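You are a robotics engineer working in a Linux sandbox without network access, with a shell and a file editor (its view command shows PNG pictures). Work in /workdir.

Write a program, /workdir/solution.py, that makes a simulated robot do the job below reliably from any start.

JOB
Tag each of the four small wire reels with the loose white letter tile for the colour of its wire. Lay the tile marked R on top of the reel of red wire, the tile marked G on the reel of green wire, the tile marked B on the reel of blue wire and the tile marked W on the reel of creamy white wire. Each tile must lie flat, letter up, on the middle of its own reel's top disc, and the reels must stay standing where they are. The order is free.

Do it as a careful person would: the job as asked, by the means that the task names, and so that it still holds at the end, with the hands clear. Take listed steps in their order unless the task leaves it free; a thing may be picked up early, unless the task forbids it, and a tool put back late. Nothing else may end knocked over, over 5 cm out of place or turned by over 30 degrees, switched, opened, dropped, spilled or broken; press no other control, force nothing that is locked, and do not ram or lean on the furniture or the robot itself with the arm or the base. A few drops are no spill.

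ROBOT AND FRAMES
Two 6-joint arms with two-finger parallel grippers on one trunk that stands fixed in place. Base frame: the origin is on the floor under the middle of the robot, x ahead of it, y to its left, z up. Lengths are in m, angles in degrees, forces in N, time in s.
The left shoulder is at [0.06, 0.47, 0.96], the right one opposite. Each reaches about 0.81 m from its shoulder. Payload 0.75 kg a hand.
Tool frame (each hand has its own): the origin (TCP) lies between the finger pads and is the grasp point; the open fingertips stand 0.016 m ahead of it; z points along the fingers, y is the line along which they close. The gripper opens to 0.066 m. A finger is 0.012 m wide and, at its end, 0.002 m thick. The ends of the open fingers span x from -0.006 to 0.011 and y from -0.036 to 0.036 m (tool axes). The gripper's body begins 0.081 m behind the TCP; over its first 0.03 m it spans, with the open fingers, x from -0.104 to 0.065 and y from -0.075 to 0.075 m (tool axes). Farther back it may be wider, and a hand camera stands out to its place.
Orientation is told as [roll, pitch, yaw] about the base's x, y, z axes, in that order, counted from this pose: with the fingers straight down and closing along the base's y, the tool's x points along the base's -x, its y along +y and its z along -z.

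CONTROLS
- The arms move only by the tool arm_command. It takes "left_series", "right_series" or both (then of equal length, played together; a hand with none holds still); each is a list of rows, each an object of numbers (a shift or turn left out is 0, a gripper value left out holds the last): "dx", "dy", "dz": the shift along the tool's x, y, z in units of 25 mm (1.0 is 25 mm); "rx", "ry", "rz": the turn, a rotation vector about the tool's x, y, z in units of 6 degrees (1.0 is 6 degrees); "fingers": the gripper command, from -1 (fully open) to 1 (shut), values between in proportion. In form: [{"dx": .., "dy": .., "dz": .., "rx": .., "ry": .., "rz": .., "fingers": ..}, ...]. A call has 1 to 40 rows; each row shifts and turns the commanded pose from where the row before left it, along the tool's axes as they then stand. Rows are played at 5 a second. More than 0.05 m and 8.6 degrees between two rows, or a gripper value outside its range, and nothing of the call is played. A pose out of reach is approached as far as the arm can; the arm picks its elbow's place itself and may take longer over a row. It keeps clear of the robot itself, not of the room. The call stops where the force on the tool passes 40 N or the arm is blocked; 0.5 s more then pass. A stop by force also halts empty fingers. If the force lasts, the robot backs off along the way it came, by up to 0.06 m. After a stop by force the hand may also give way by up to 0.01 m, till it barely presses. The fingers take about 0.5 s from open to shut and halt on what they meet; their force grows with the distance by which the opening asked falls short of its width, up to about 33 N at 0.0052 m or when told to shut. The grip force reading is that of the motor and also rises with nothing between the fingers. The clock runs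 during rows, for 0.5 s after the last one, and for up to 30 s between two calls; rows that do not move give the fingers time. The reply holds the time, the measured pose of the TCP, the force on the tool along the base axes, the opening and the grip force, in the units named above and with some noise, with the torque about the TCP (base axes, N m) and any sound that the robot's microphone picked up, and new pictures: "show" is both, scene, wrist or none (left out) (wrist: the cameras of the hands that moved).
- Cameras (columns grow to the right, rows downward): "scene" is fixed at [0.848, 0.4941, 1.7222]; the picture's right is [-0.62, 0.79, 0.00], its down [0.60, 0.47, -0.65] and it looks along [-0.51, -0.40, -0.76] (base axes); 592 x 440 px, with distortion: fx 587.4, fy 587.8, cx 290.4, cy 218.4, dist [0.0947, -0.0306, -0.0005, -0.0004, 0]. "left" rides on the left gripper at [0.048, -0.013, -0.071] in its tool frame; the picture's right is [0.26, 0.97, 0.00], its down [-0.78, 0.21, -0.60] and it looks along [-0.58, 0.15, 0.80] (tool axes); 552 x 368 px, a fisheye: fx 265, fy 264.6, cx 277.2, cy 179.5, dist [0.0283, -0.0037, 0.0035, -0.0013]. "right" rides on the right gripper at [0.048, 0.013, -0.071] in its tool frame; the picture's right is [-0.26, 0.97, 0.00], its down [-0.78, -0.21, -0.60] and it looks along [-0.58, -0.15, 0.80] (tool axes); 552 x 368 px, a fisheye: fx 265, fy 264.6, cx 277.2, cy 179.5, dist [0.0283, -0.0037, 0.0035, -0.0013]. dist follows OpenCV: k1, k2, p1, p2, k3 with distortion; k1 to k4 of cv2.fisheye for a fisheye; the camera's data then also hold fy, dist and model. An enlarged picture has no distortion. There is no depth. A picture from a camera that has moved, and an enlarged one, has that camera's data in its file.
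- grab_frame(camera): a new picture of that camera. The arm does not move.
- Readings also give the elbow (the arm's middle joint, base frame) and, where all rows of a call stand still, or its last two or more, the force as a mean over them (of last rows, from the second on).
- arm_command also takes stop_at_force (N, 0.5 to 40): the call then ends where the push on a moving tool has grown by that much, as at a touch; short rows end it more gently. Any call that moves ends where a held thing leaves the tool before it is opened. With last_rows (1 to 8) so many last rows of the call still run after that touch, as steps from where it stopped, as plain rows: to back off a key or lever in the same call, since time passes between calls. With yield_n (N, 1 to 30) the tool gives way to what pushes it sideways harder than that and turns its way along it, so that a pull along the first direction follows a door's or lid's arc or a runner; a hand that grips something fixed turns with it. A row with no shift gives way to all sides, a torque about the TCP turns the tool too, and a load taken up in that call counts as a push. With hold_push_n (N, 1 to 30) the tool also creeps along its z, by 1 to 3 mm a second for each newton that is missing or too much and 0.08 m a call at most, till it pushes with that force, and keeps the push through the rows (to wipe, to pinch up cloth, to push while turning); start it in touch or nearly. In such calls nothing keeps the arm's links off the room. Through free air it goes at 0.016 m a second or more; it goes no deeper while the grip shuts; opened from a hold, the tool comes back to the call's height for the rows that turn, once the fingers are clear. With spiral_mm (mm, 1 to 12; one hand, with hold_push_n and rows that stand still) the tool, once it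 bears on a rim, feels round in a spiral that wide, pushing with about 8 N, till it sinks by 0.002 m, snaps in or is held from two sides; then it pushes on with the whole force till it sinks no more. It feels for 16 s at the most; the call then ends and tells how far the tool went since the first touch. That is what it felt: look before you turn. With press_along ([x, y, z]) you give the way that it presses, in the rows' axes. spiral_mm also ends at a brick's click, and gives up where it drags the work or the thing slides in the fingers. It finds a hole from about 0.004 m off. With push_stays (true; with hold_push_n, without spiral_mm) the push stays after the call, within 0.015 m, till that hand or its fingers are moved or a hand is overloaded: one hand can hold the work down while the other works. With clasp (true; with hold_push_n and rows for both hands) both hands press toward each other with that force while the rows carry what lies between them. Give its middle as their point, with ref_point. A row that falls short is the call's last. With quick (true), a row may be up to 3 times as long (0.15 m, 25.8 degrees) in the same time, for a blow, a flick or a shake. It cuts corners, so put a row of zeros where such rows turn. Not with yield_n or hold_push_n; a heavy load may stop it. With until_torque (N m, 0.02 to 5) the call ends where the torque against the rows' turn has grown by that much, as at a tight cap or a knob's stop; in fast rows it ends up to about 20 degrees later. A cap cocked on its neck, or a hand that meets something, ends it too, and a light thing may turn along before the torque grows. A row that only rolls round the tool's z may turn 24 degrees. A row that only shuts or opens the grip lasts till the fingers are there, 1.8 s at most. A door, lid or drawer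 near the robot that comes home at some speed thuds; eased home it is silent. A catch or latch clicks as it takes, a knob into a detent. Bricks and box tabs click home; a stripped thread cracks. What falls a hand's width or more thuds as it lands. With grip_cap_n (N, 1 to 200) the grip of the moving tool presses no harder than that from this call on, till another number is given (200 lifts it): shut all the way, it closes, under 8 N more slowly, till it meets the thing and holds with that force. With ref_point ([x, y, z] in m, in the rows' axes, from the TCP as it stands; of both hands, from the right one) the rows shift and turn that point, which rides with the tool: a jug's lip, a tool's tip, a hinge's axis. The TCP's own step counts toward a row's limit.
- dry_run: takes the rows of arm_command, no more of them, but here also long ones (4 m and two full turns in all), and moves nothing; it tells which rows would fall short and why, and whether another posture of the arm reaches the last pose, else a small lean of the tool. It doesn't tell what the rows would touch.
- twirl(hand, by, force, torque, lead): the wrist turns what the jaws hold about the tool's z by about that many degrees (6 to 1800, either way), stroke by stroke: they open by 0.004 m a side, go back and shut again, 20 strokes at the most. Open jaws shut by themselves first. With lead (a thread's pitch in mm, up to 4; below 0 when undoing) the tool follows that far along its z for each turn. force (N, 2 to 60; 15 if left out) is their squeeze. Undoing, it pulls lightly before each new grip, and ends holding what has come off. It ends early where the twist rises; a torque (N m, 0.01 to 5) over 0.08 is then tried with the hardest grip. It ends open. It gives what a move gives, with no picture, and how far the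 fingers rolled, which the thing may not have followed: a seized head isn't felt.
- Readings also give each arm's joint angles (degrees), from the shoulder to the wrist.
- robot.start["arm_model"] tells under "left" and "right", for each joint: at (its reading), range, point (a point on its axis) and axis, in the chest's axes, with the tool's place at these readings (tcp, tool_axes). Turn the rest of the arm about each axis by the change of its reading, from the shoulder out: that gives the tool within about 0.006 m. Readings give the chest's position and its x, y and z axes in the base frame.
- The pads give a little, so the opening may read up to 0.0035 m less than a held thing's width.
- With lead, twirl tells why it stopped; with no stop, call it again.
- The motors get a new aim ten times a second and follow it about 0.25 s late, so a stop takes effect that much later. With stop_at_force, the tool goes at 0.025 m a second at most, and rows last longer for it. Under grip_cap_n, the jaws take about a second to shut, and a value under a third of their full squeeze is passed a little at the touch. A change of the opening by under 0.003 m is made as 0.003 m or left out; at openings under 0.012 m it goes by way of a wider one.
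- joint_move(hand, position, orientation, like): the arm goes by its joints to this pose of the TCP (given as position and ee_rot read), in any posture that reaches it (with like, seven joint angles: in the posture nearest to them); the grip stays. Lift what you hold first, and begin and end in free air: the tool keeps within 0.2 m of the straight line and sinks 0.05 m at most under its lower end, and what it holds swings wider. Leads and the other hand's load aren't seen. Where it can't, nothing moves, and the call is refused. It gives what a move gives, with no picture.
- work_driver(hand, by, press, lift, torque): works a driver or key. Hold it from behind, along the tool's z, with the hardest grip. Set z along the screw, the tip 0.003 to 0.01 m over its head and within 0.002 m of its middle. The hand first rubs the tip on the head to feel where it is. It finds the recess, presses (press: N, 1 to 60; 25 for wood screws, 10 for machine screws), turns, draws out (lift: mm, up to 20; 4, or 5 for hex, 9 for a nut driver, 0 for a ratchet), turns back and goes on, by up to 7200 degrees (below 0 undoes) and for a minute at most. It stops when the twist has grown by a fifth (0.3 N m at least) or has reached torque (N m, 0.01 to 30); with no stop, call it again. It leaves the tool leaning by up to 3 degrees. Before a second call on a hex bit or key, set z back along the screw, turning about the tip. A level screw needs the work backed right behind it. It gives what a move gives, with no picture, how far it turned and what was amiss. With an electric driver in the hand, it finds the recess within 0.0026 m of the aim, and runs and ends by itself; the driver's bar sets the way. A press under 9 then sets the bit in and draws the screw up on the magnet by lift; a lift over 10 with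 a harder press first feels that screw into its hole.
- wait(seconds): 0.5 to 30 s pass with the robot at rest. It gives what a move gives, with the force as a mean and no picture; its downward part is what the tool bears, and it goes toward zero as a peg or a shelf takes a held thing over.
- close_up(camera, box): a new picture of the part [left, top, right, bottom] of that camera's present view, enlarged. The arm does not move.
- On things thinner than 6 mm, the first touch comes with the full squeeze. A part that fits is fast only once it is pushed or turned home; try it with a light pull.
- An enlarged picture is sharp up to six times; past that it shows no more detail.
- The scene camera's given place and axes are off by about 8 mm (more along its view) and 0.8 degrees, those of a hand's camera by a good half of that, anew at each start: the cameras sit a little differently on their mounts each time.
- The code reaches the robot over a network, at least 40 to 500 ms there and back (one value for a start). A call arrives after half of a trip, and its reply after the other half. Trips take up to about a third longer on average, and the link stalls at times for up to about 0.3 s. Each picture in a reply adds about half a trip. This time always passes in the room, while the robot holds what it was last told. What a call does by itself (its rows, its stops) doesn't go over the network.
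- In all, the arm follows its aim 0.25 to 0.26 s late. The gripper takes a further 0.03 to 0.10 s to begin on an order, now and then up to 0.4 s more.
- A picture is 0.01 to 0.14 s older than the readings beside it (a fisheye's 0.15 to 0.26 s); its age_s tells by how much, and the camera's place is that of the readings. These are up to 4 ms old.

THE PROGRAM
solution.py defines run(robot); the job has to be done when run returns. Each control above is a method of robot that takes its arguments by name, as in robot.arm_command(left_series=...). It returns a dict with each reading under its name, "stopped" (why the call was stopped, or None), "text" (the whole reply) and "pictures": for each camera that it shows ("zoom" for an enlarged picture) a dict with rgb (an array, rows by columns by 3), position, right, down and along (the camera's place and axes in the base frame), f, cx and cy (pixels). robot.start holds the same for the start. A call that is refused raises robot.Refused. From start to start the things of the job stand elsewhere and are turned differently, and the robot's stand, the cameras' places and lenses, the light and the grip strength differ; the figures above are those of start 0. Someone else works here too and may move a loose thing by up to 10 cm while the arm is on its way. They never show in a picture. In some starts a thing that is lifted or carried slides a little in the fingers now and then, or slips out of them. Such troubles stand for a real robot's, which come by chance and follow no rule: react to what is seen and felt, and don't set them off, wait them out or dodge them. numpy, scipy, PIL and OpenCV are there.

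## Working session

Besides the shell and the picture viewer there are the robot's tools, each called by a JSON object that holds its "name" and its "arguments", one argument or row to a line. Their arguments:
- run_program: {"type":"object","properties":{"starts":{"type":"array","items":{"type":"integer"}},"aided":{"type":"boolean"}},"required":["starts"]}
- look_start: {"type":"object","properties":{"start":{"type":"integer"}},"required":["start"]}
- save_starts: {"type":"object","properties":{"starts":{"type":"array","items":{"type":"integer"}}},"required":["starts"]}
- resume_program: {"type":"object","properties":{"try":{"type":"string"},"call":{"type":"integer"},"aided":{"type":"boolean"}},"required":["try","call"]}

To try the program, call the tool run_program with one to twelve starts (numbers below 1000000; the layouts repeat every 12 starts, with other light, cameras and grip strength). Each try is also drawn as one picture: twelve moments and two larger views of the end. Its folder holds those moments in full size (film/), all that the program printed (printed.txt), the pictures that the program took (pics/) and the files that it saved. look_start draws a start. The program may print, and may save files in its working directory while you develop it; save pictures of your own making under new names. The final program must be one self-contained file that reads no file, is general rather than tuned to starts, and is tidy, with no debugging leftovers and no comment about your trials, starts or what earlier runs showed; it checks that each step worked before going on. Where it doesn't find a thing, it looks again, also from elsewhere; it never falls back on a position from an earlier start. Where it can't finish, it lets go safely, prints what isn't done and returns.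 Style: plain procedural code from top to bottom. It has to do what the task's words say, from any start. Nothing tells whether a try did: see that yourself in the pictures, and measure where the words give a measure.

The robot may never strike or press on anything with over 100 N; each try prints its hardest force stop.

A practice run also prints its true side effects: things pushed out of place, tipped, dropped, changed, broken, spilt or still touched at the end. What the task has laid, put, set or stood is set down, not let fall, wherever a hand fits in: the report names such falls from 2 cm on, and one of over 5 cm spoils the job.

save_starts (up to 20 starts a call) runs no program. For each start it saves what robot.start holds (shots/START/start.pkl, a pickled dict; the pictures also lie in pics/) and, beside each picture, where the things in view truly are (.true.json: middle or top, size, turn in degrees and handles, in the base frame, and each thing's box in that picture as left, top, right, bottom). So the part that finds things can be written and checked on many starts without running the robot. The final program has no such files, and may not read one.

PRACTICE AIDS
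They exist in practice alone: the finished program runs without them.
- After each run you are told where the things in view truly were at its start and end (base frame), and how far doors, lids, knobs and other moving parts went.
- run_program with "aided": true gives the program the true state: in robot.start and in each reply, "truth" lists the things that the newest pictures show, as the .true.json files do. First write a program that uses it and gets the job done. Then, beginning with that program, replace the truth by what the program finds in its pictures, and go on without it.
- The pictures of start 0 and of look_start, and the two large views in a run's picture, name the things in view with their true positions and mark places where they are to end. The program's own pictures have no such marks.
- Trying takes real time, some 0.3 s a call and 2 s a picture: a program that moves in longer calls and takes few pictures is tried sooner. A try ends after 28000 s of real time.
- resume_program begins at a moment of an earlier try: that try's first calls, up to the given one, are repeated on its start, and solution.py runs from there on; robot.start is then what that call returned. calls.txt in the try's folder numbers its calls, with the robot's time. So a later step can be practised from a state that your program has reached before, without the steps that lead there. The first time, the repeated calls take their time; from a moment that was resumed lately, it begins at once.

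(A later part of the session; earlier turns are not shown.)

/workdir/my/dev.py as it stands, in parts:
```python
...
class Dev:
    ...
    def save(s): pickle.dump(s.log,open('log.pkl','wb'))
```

View /workdir/my/ends_0.png

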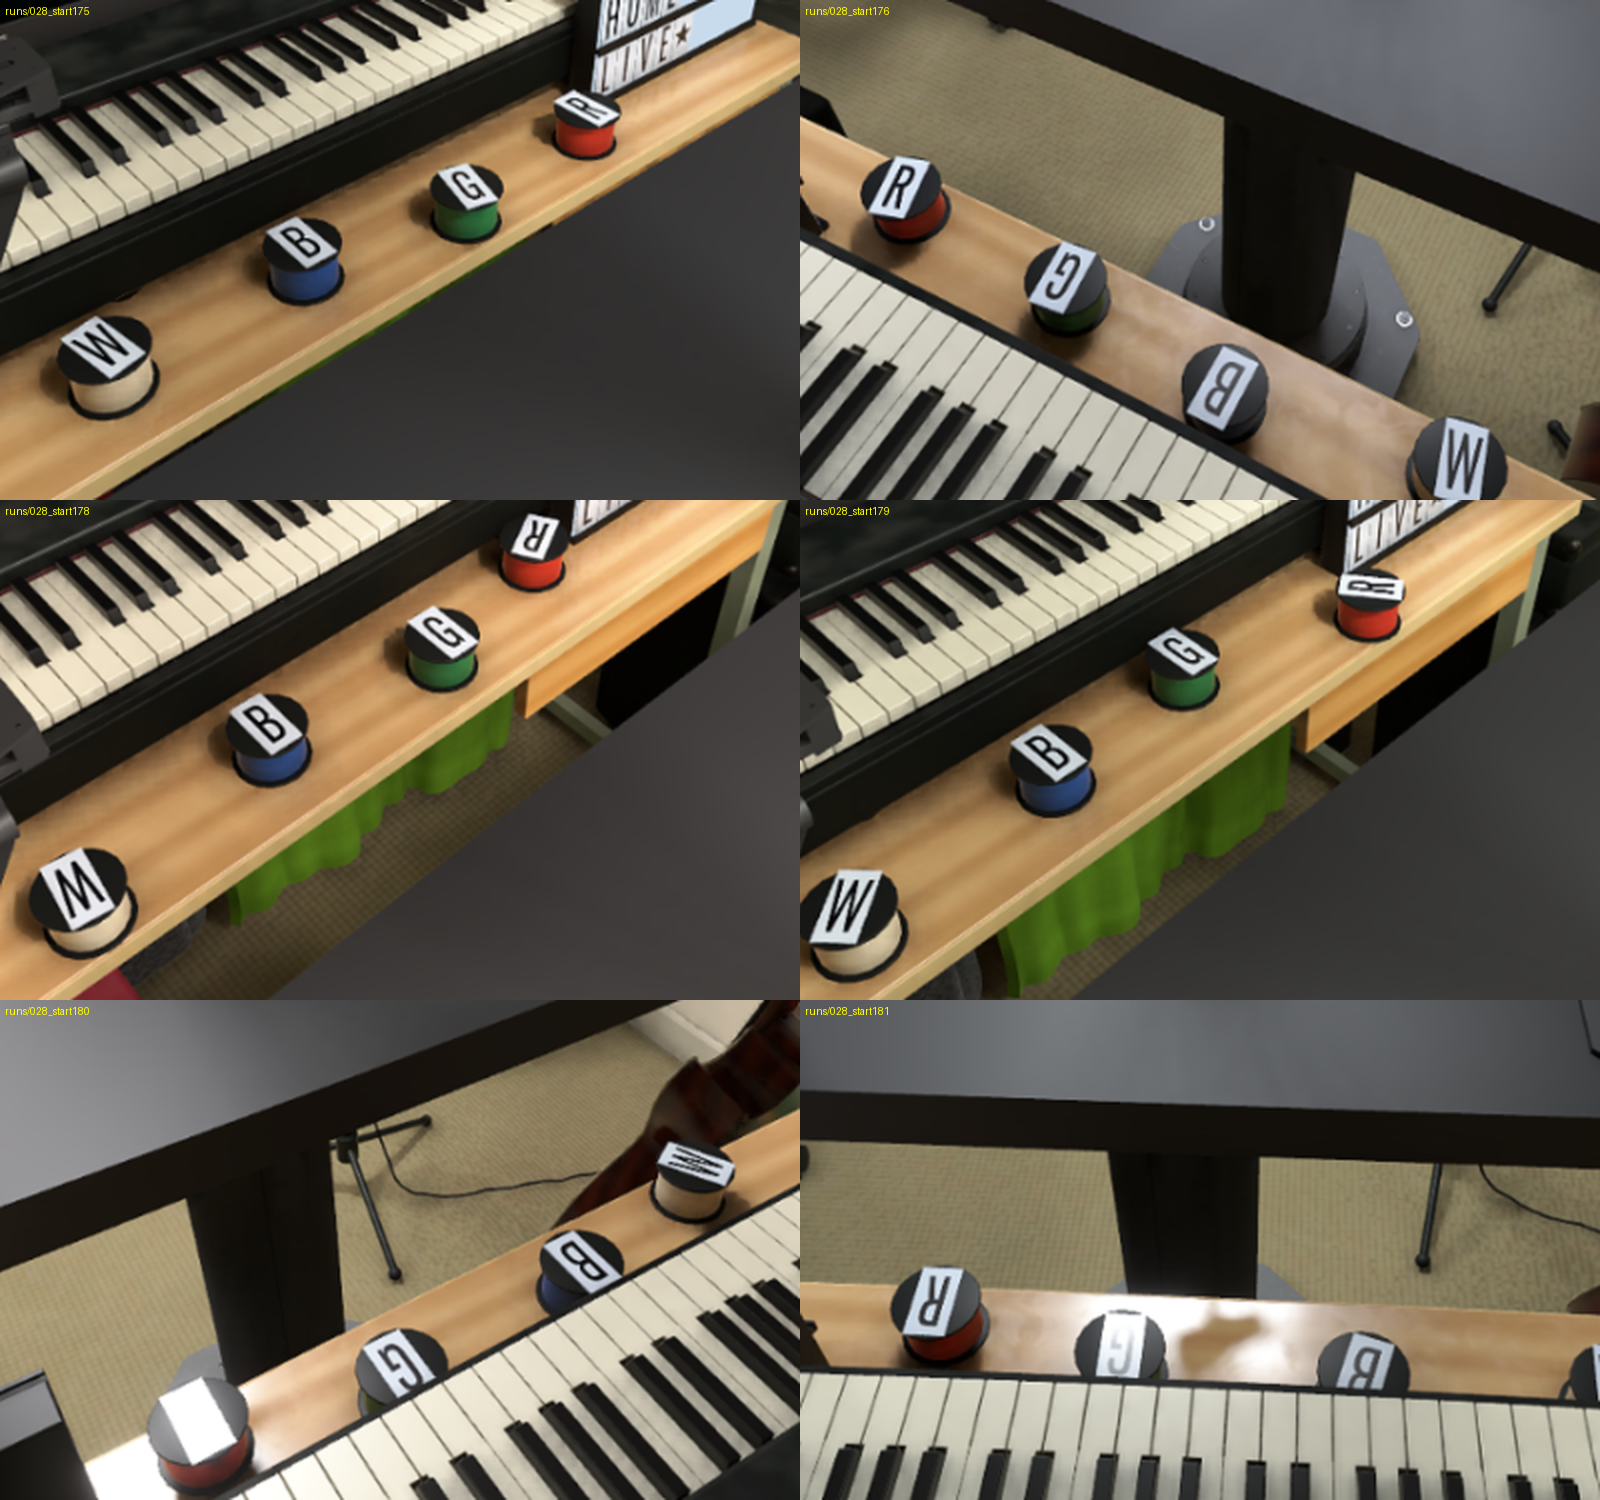

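View /workdir/my/ends_1.png

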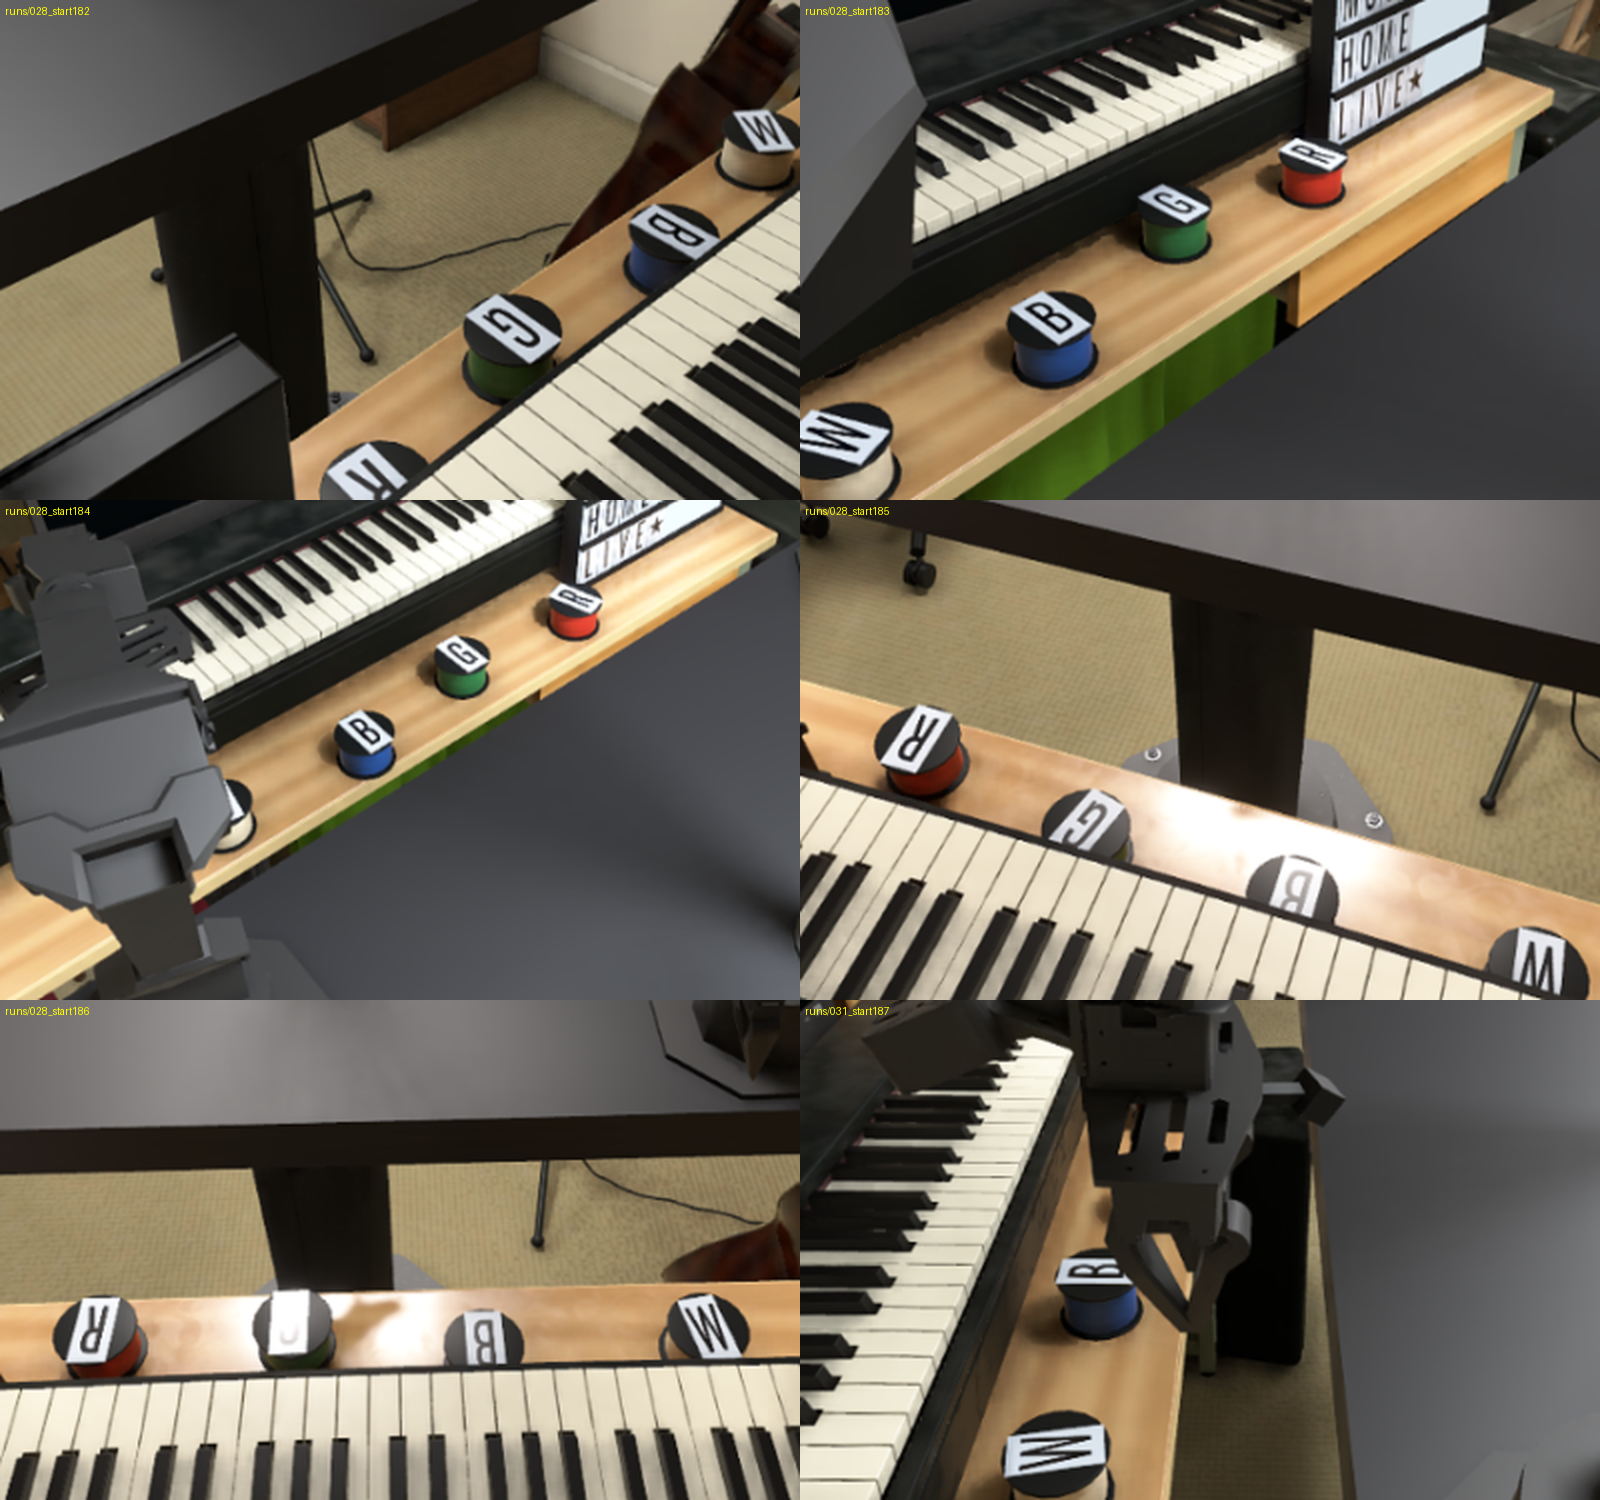

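View /workdir/my/ends_2.png

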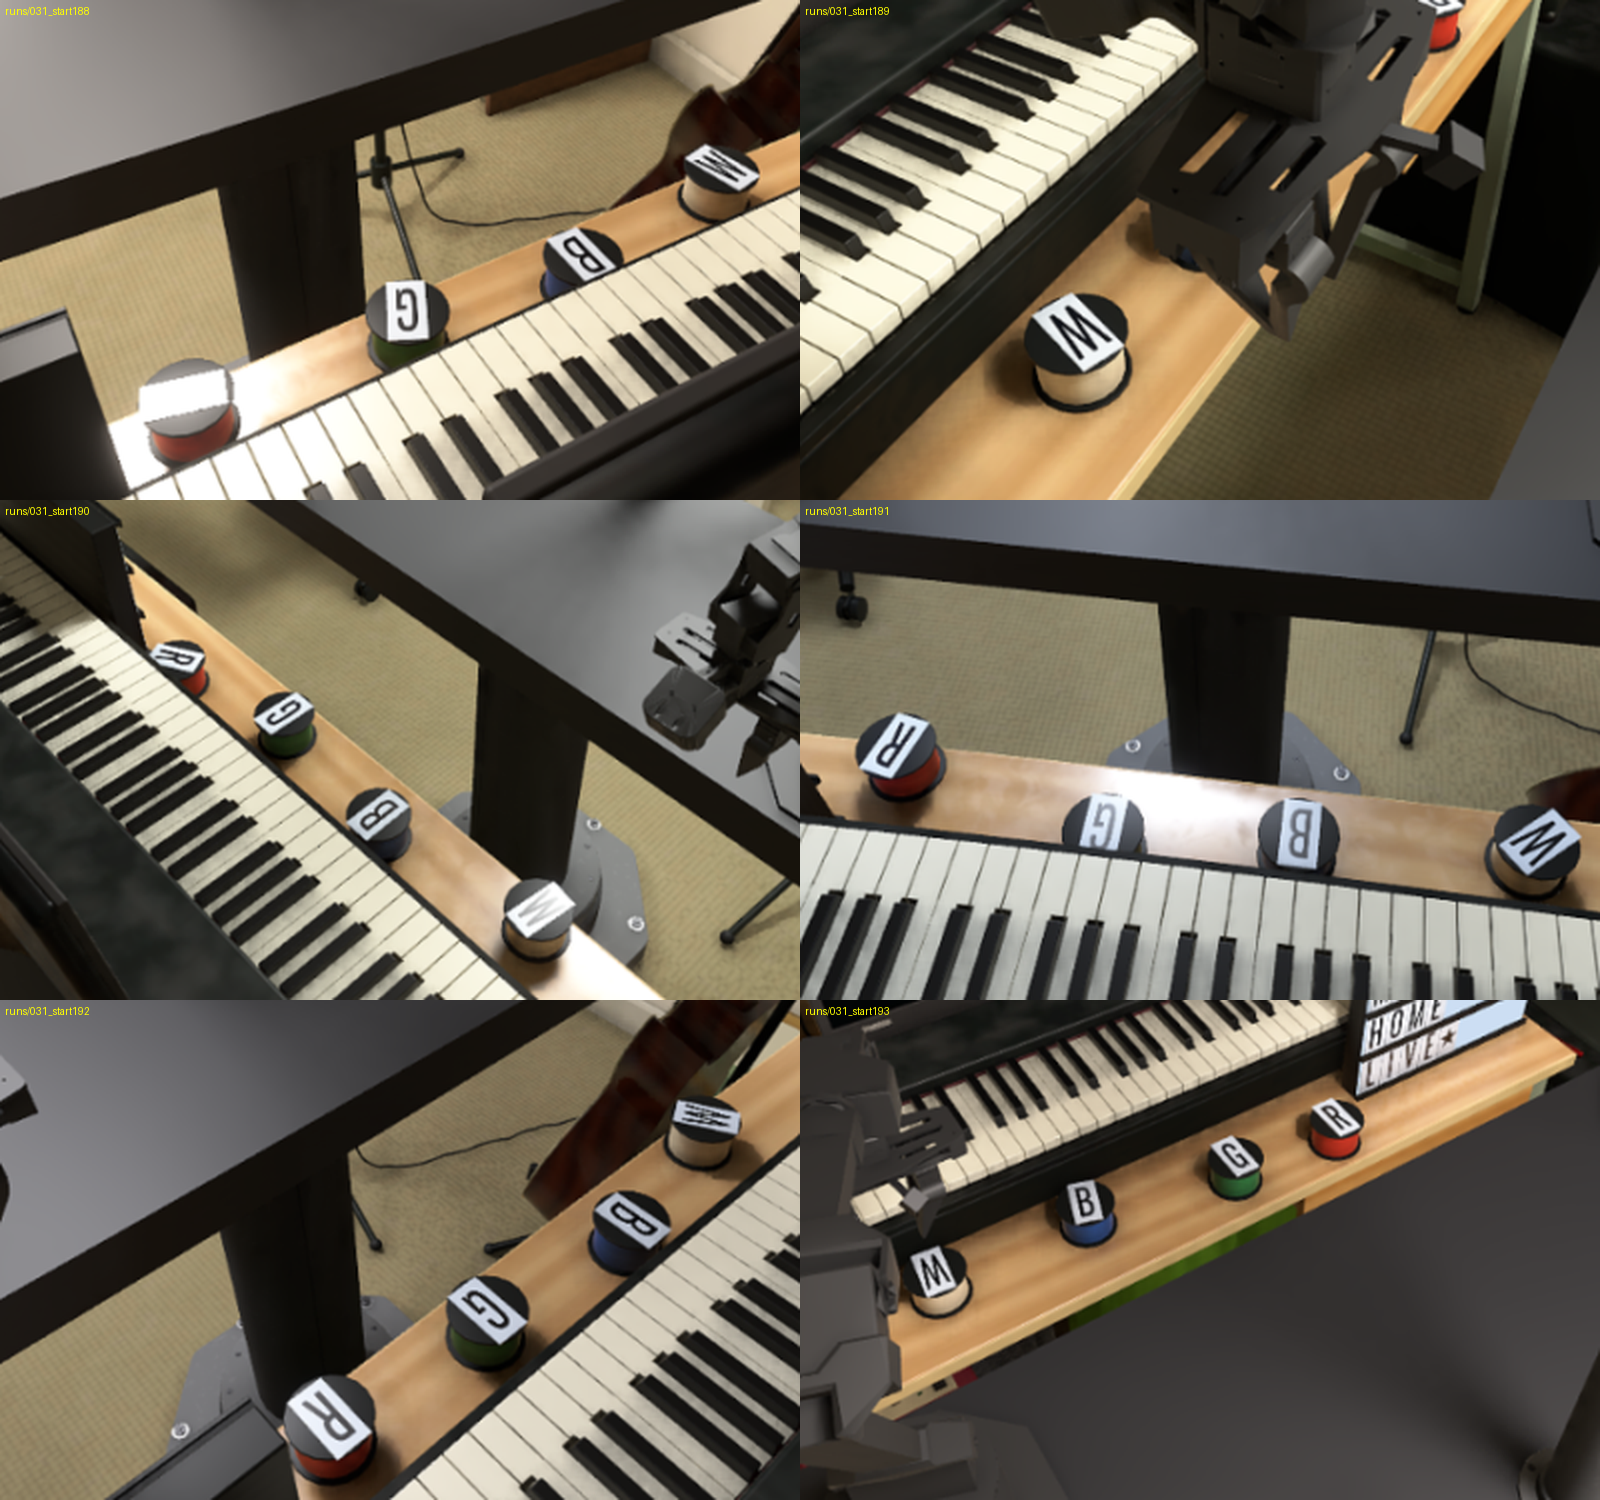

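View /workdir/my/ends_3.png

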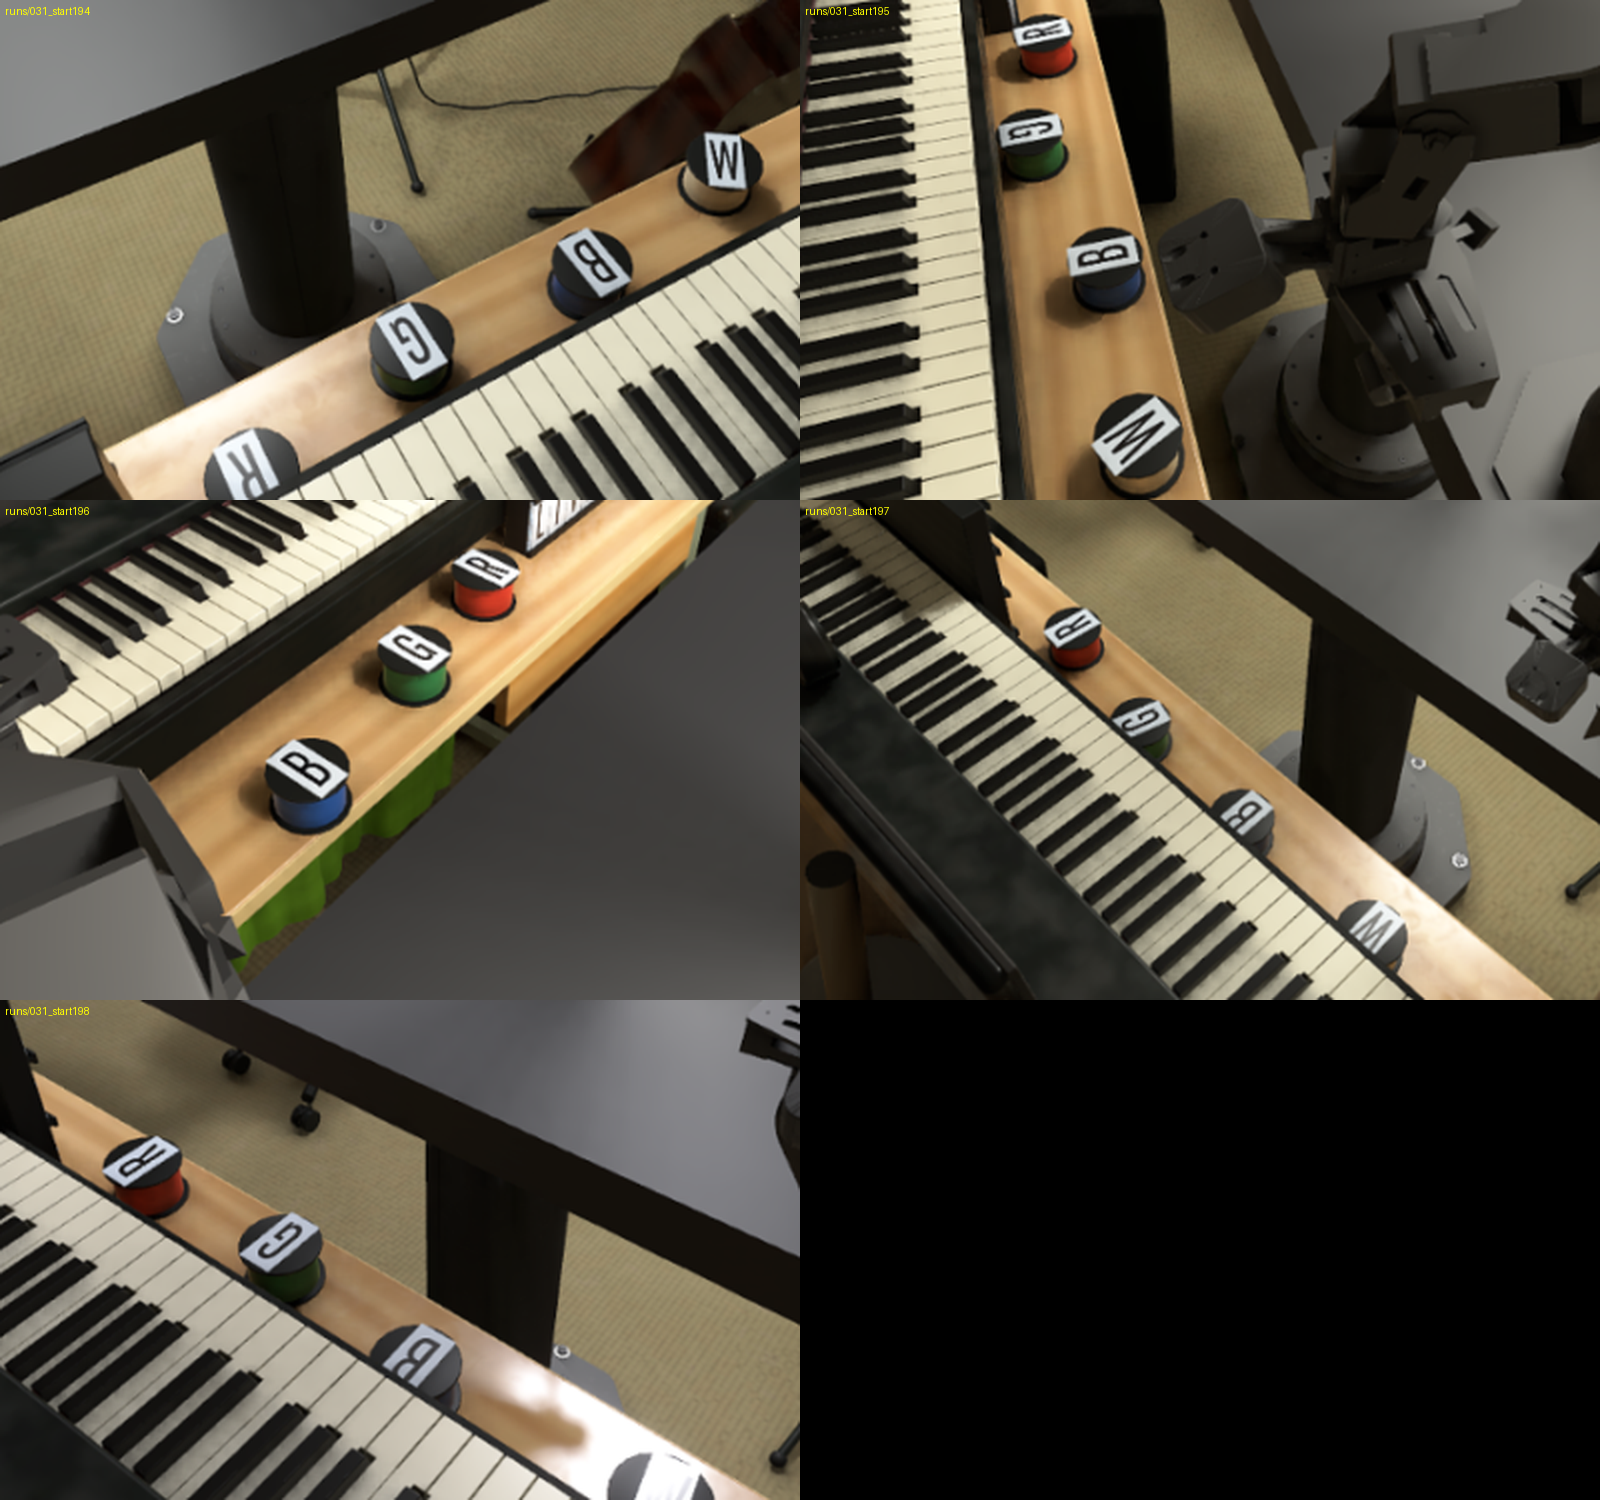

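```bash
cd /workdir && cat > my/ends2.py <<'E'
import glob
from PIL import Image, ImageDraw
ds = ['runs/028_start180','runs/031_start188','runs/028_start181','runs/028_start184','runs/031_start187','runs/031_start189','runs/031_start196','runs/031_start198']
for k in range(0, len(ds), 4):
    sheet = Image.new('RGB', (552*4, 368*4))
    for i, d in enumerate(ds[k:k+4]):
        fs = sorted(glob.glob(d + '/pics/*.png') + glob.glob(d + '/pics/*.jpg'))
        L = [f for f in fs if 'left' in f][-2:]
        R = [f for f in fs if 'right' in f][-2:]
        print(d, len(fs), [f.split('/')[-1] for f in L + R], fs[-1].split('/')[-1])
        for j, f in enumerate(L + R):
            im = Image.open(f).convert('RGB').resize((552, 368))
            ImageDraw.Draw(im).text((5, 5), f[5:], fill=(255, 255, 0))
            sheet.paste(im, (552 * j, 368 * i))
    sheet.save(f'my/ends2_{k//4}.png')
E
python3 my/ends2.py
```

```text
runs/028_start180 69 ['234_left.png', '236_left.png', '160_right.png', '240_right.png'] 240_right.png
runs/031_start188 98 ['352_left.png', '355_left.png', '349_right.png', '358_right.png'] 358_right.png
runs/028_start181 75 ['255_left.png', '257_left.png', '184_right.png', '261_right.png'] 261_right.png
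runs/028_start184 93 ['293_left.png', '335_left.png', '331_right.png', '338_right.png'] 338_right.png
runs/031_start187 74 ['253_left.png', '255_left.png', '181_right.png', '259_right.png'] 259_right.png
runs/031_start189 82 ['281_left.png', '284_left.png', '172_right.png', '180_right.png'] 284_left.png
runs/031_start196 83 ['246_left.png', '289_left.png', '292_right.png', '294_right.png'] 294_right.png
runs/031_start198 66 ['223_left.png', '226_left.png', '151_right.png', '229_right.png'] 229_right.png
```

View /workdir/my/ends2_0.png

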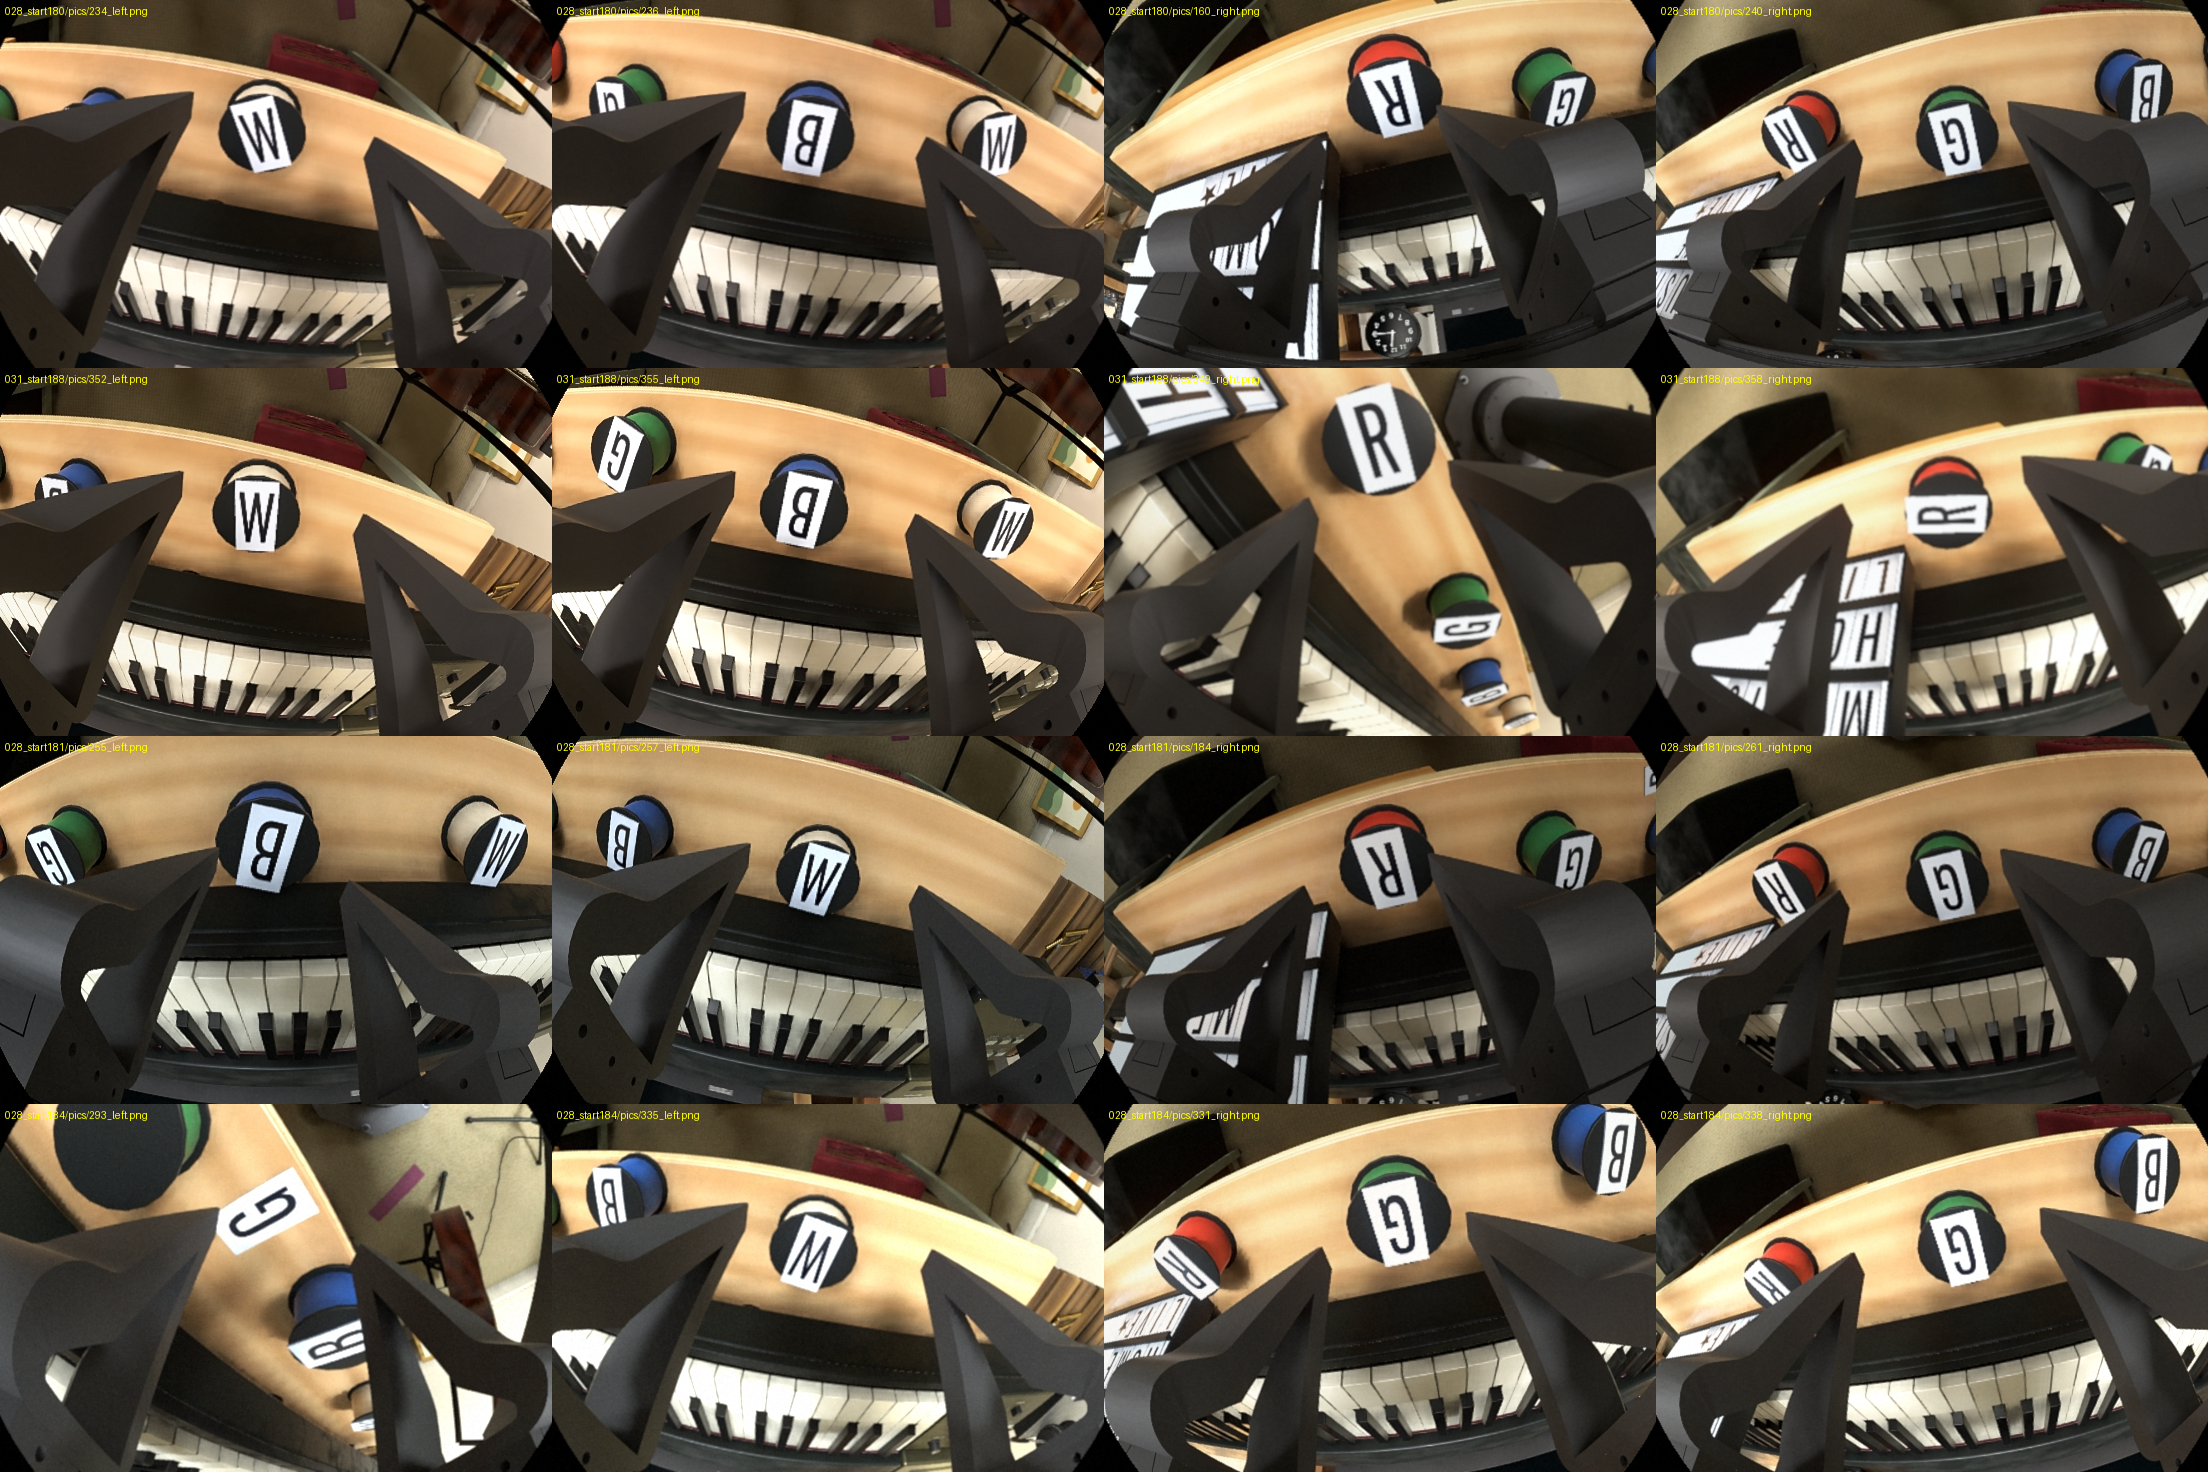

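View /workdir/my/ends2_1.png

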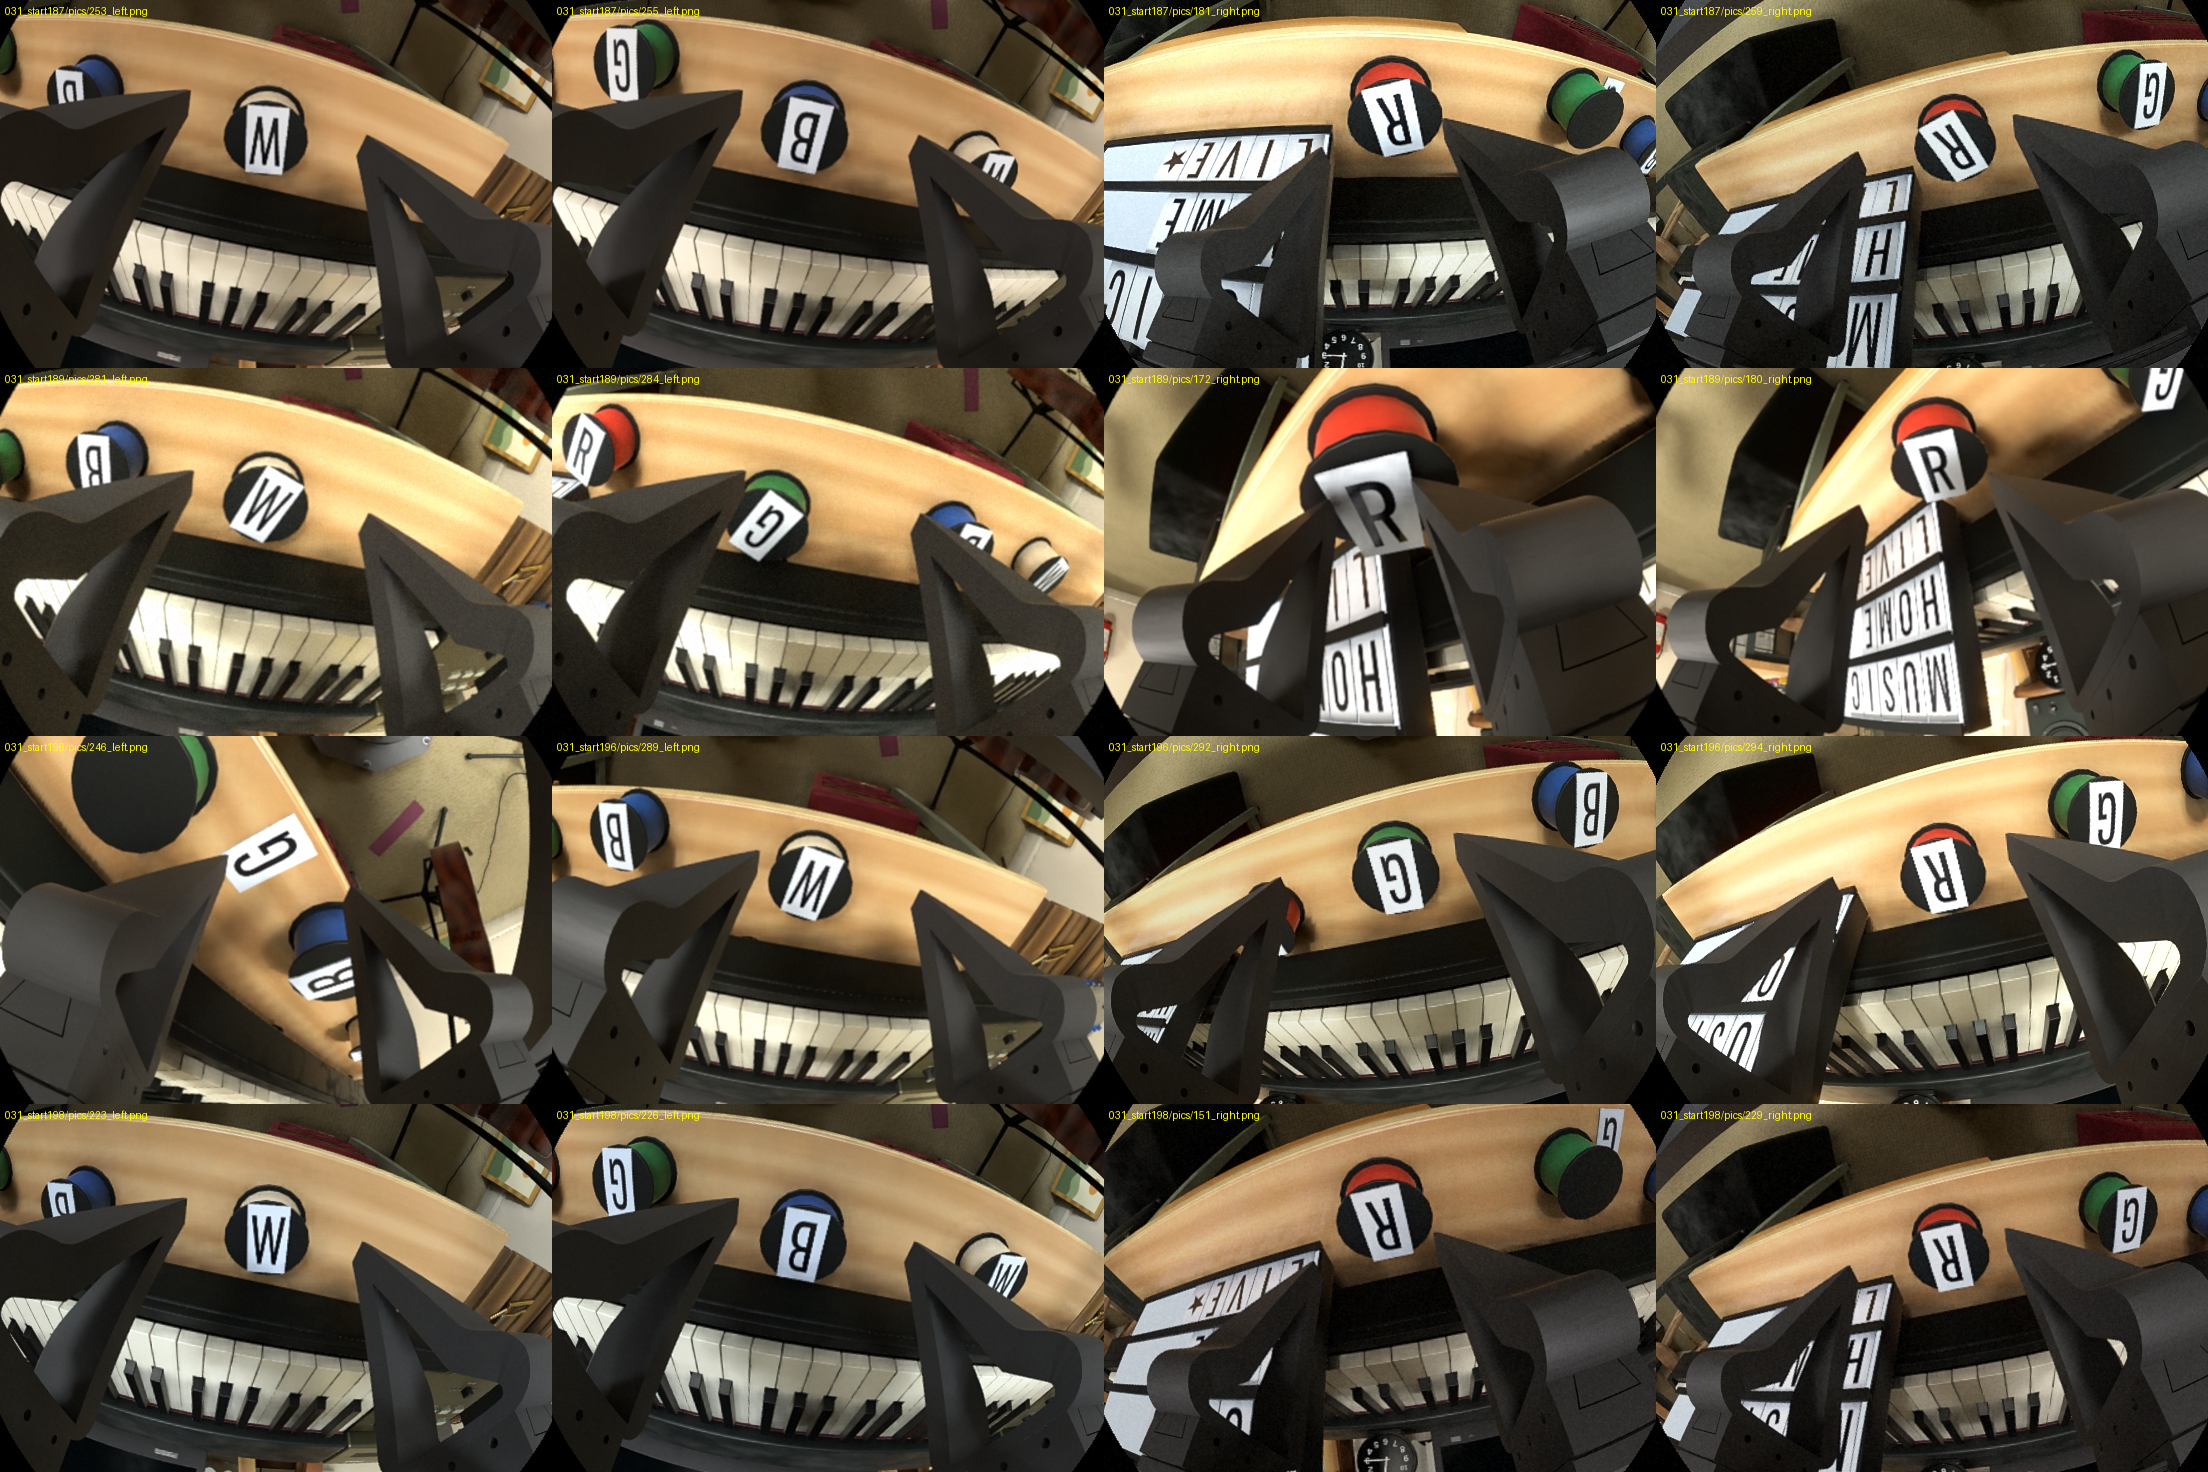

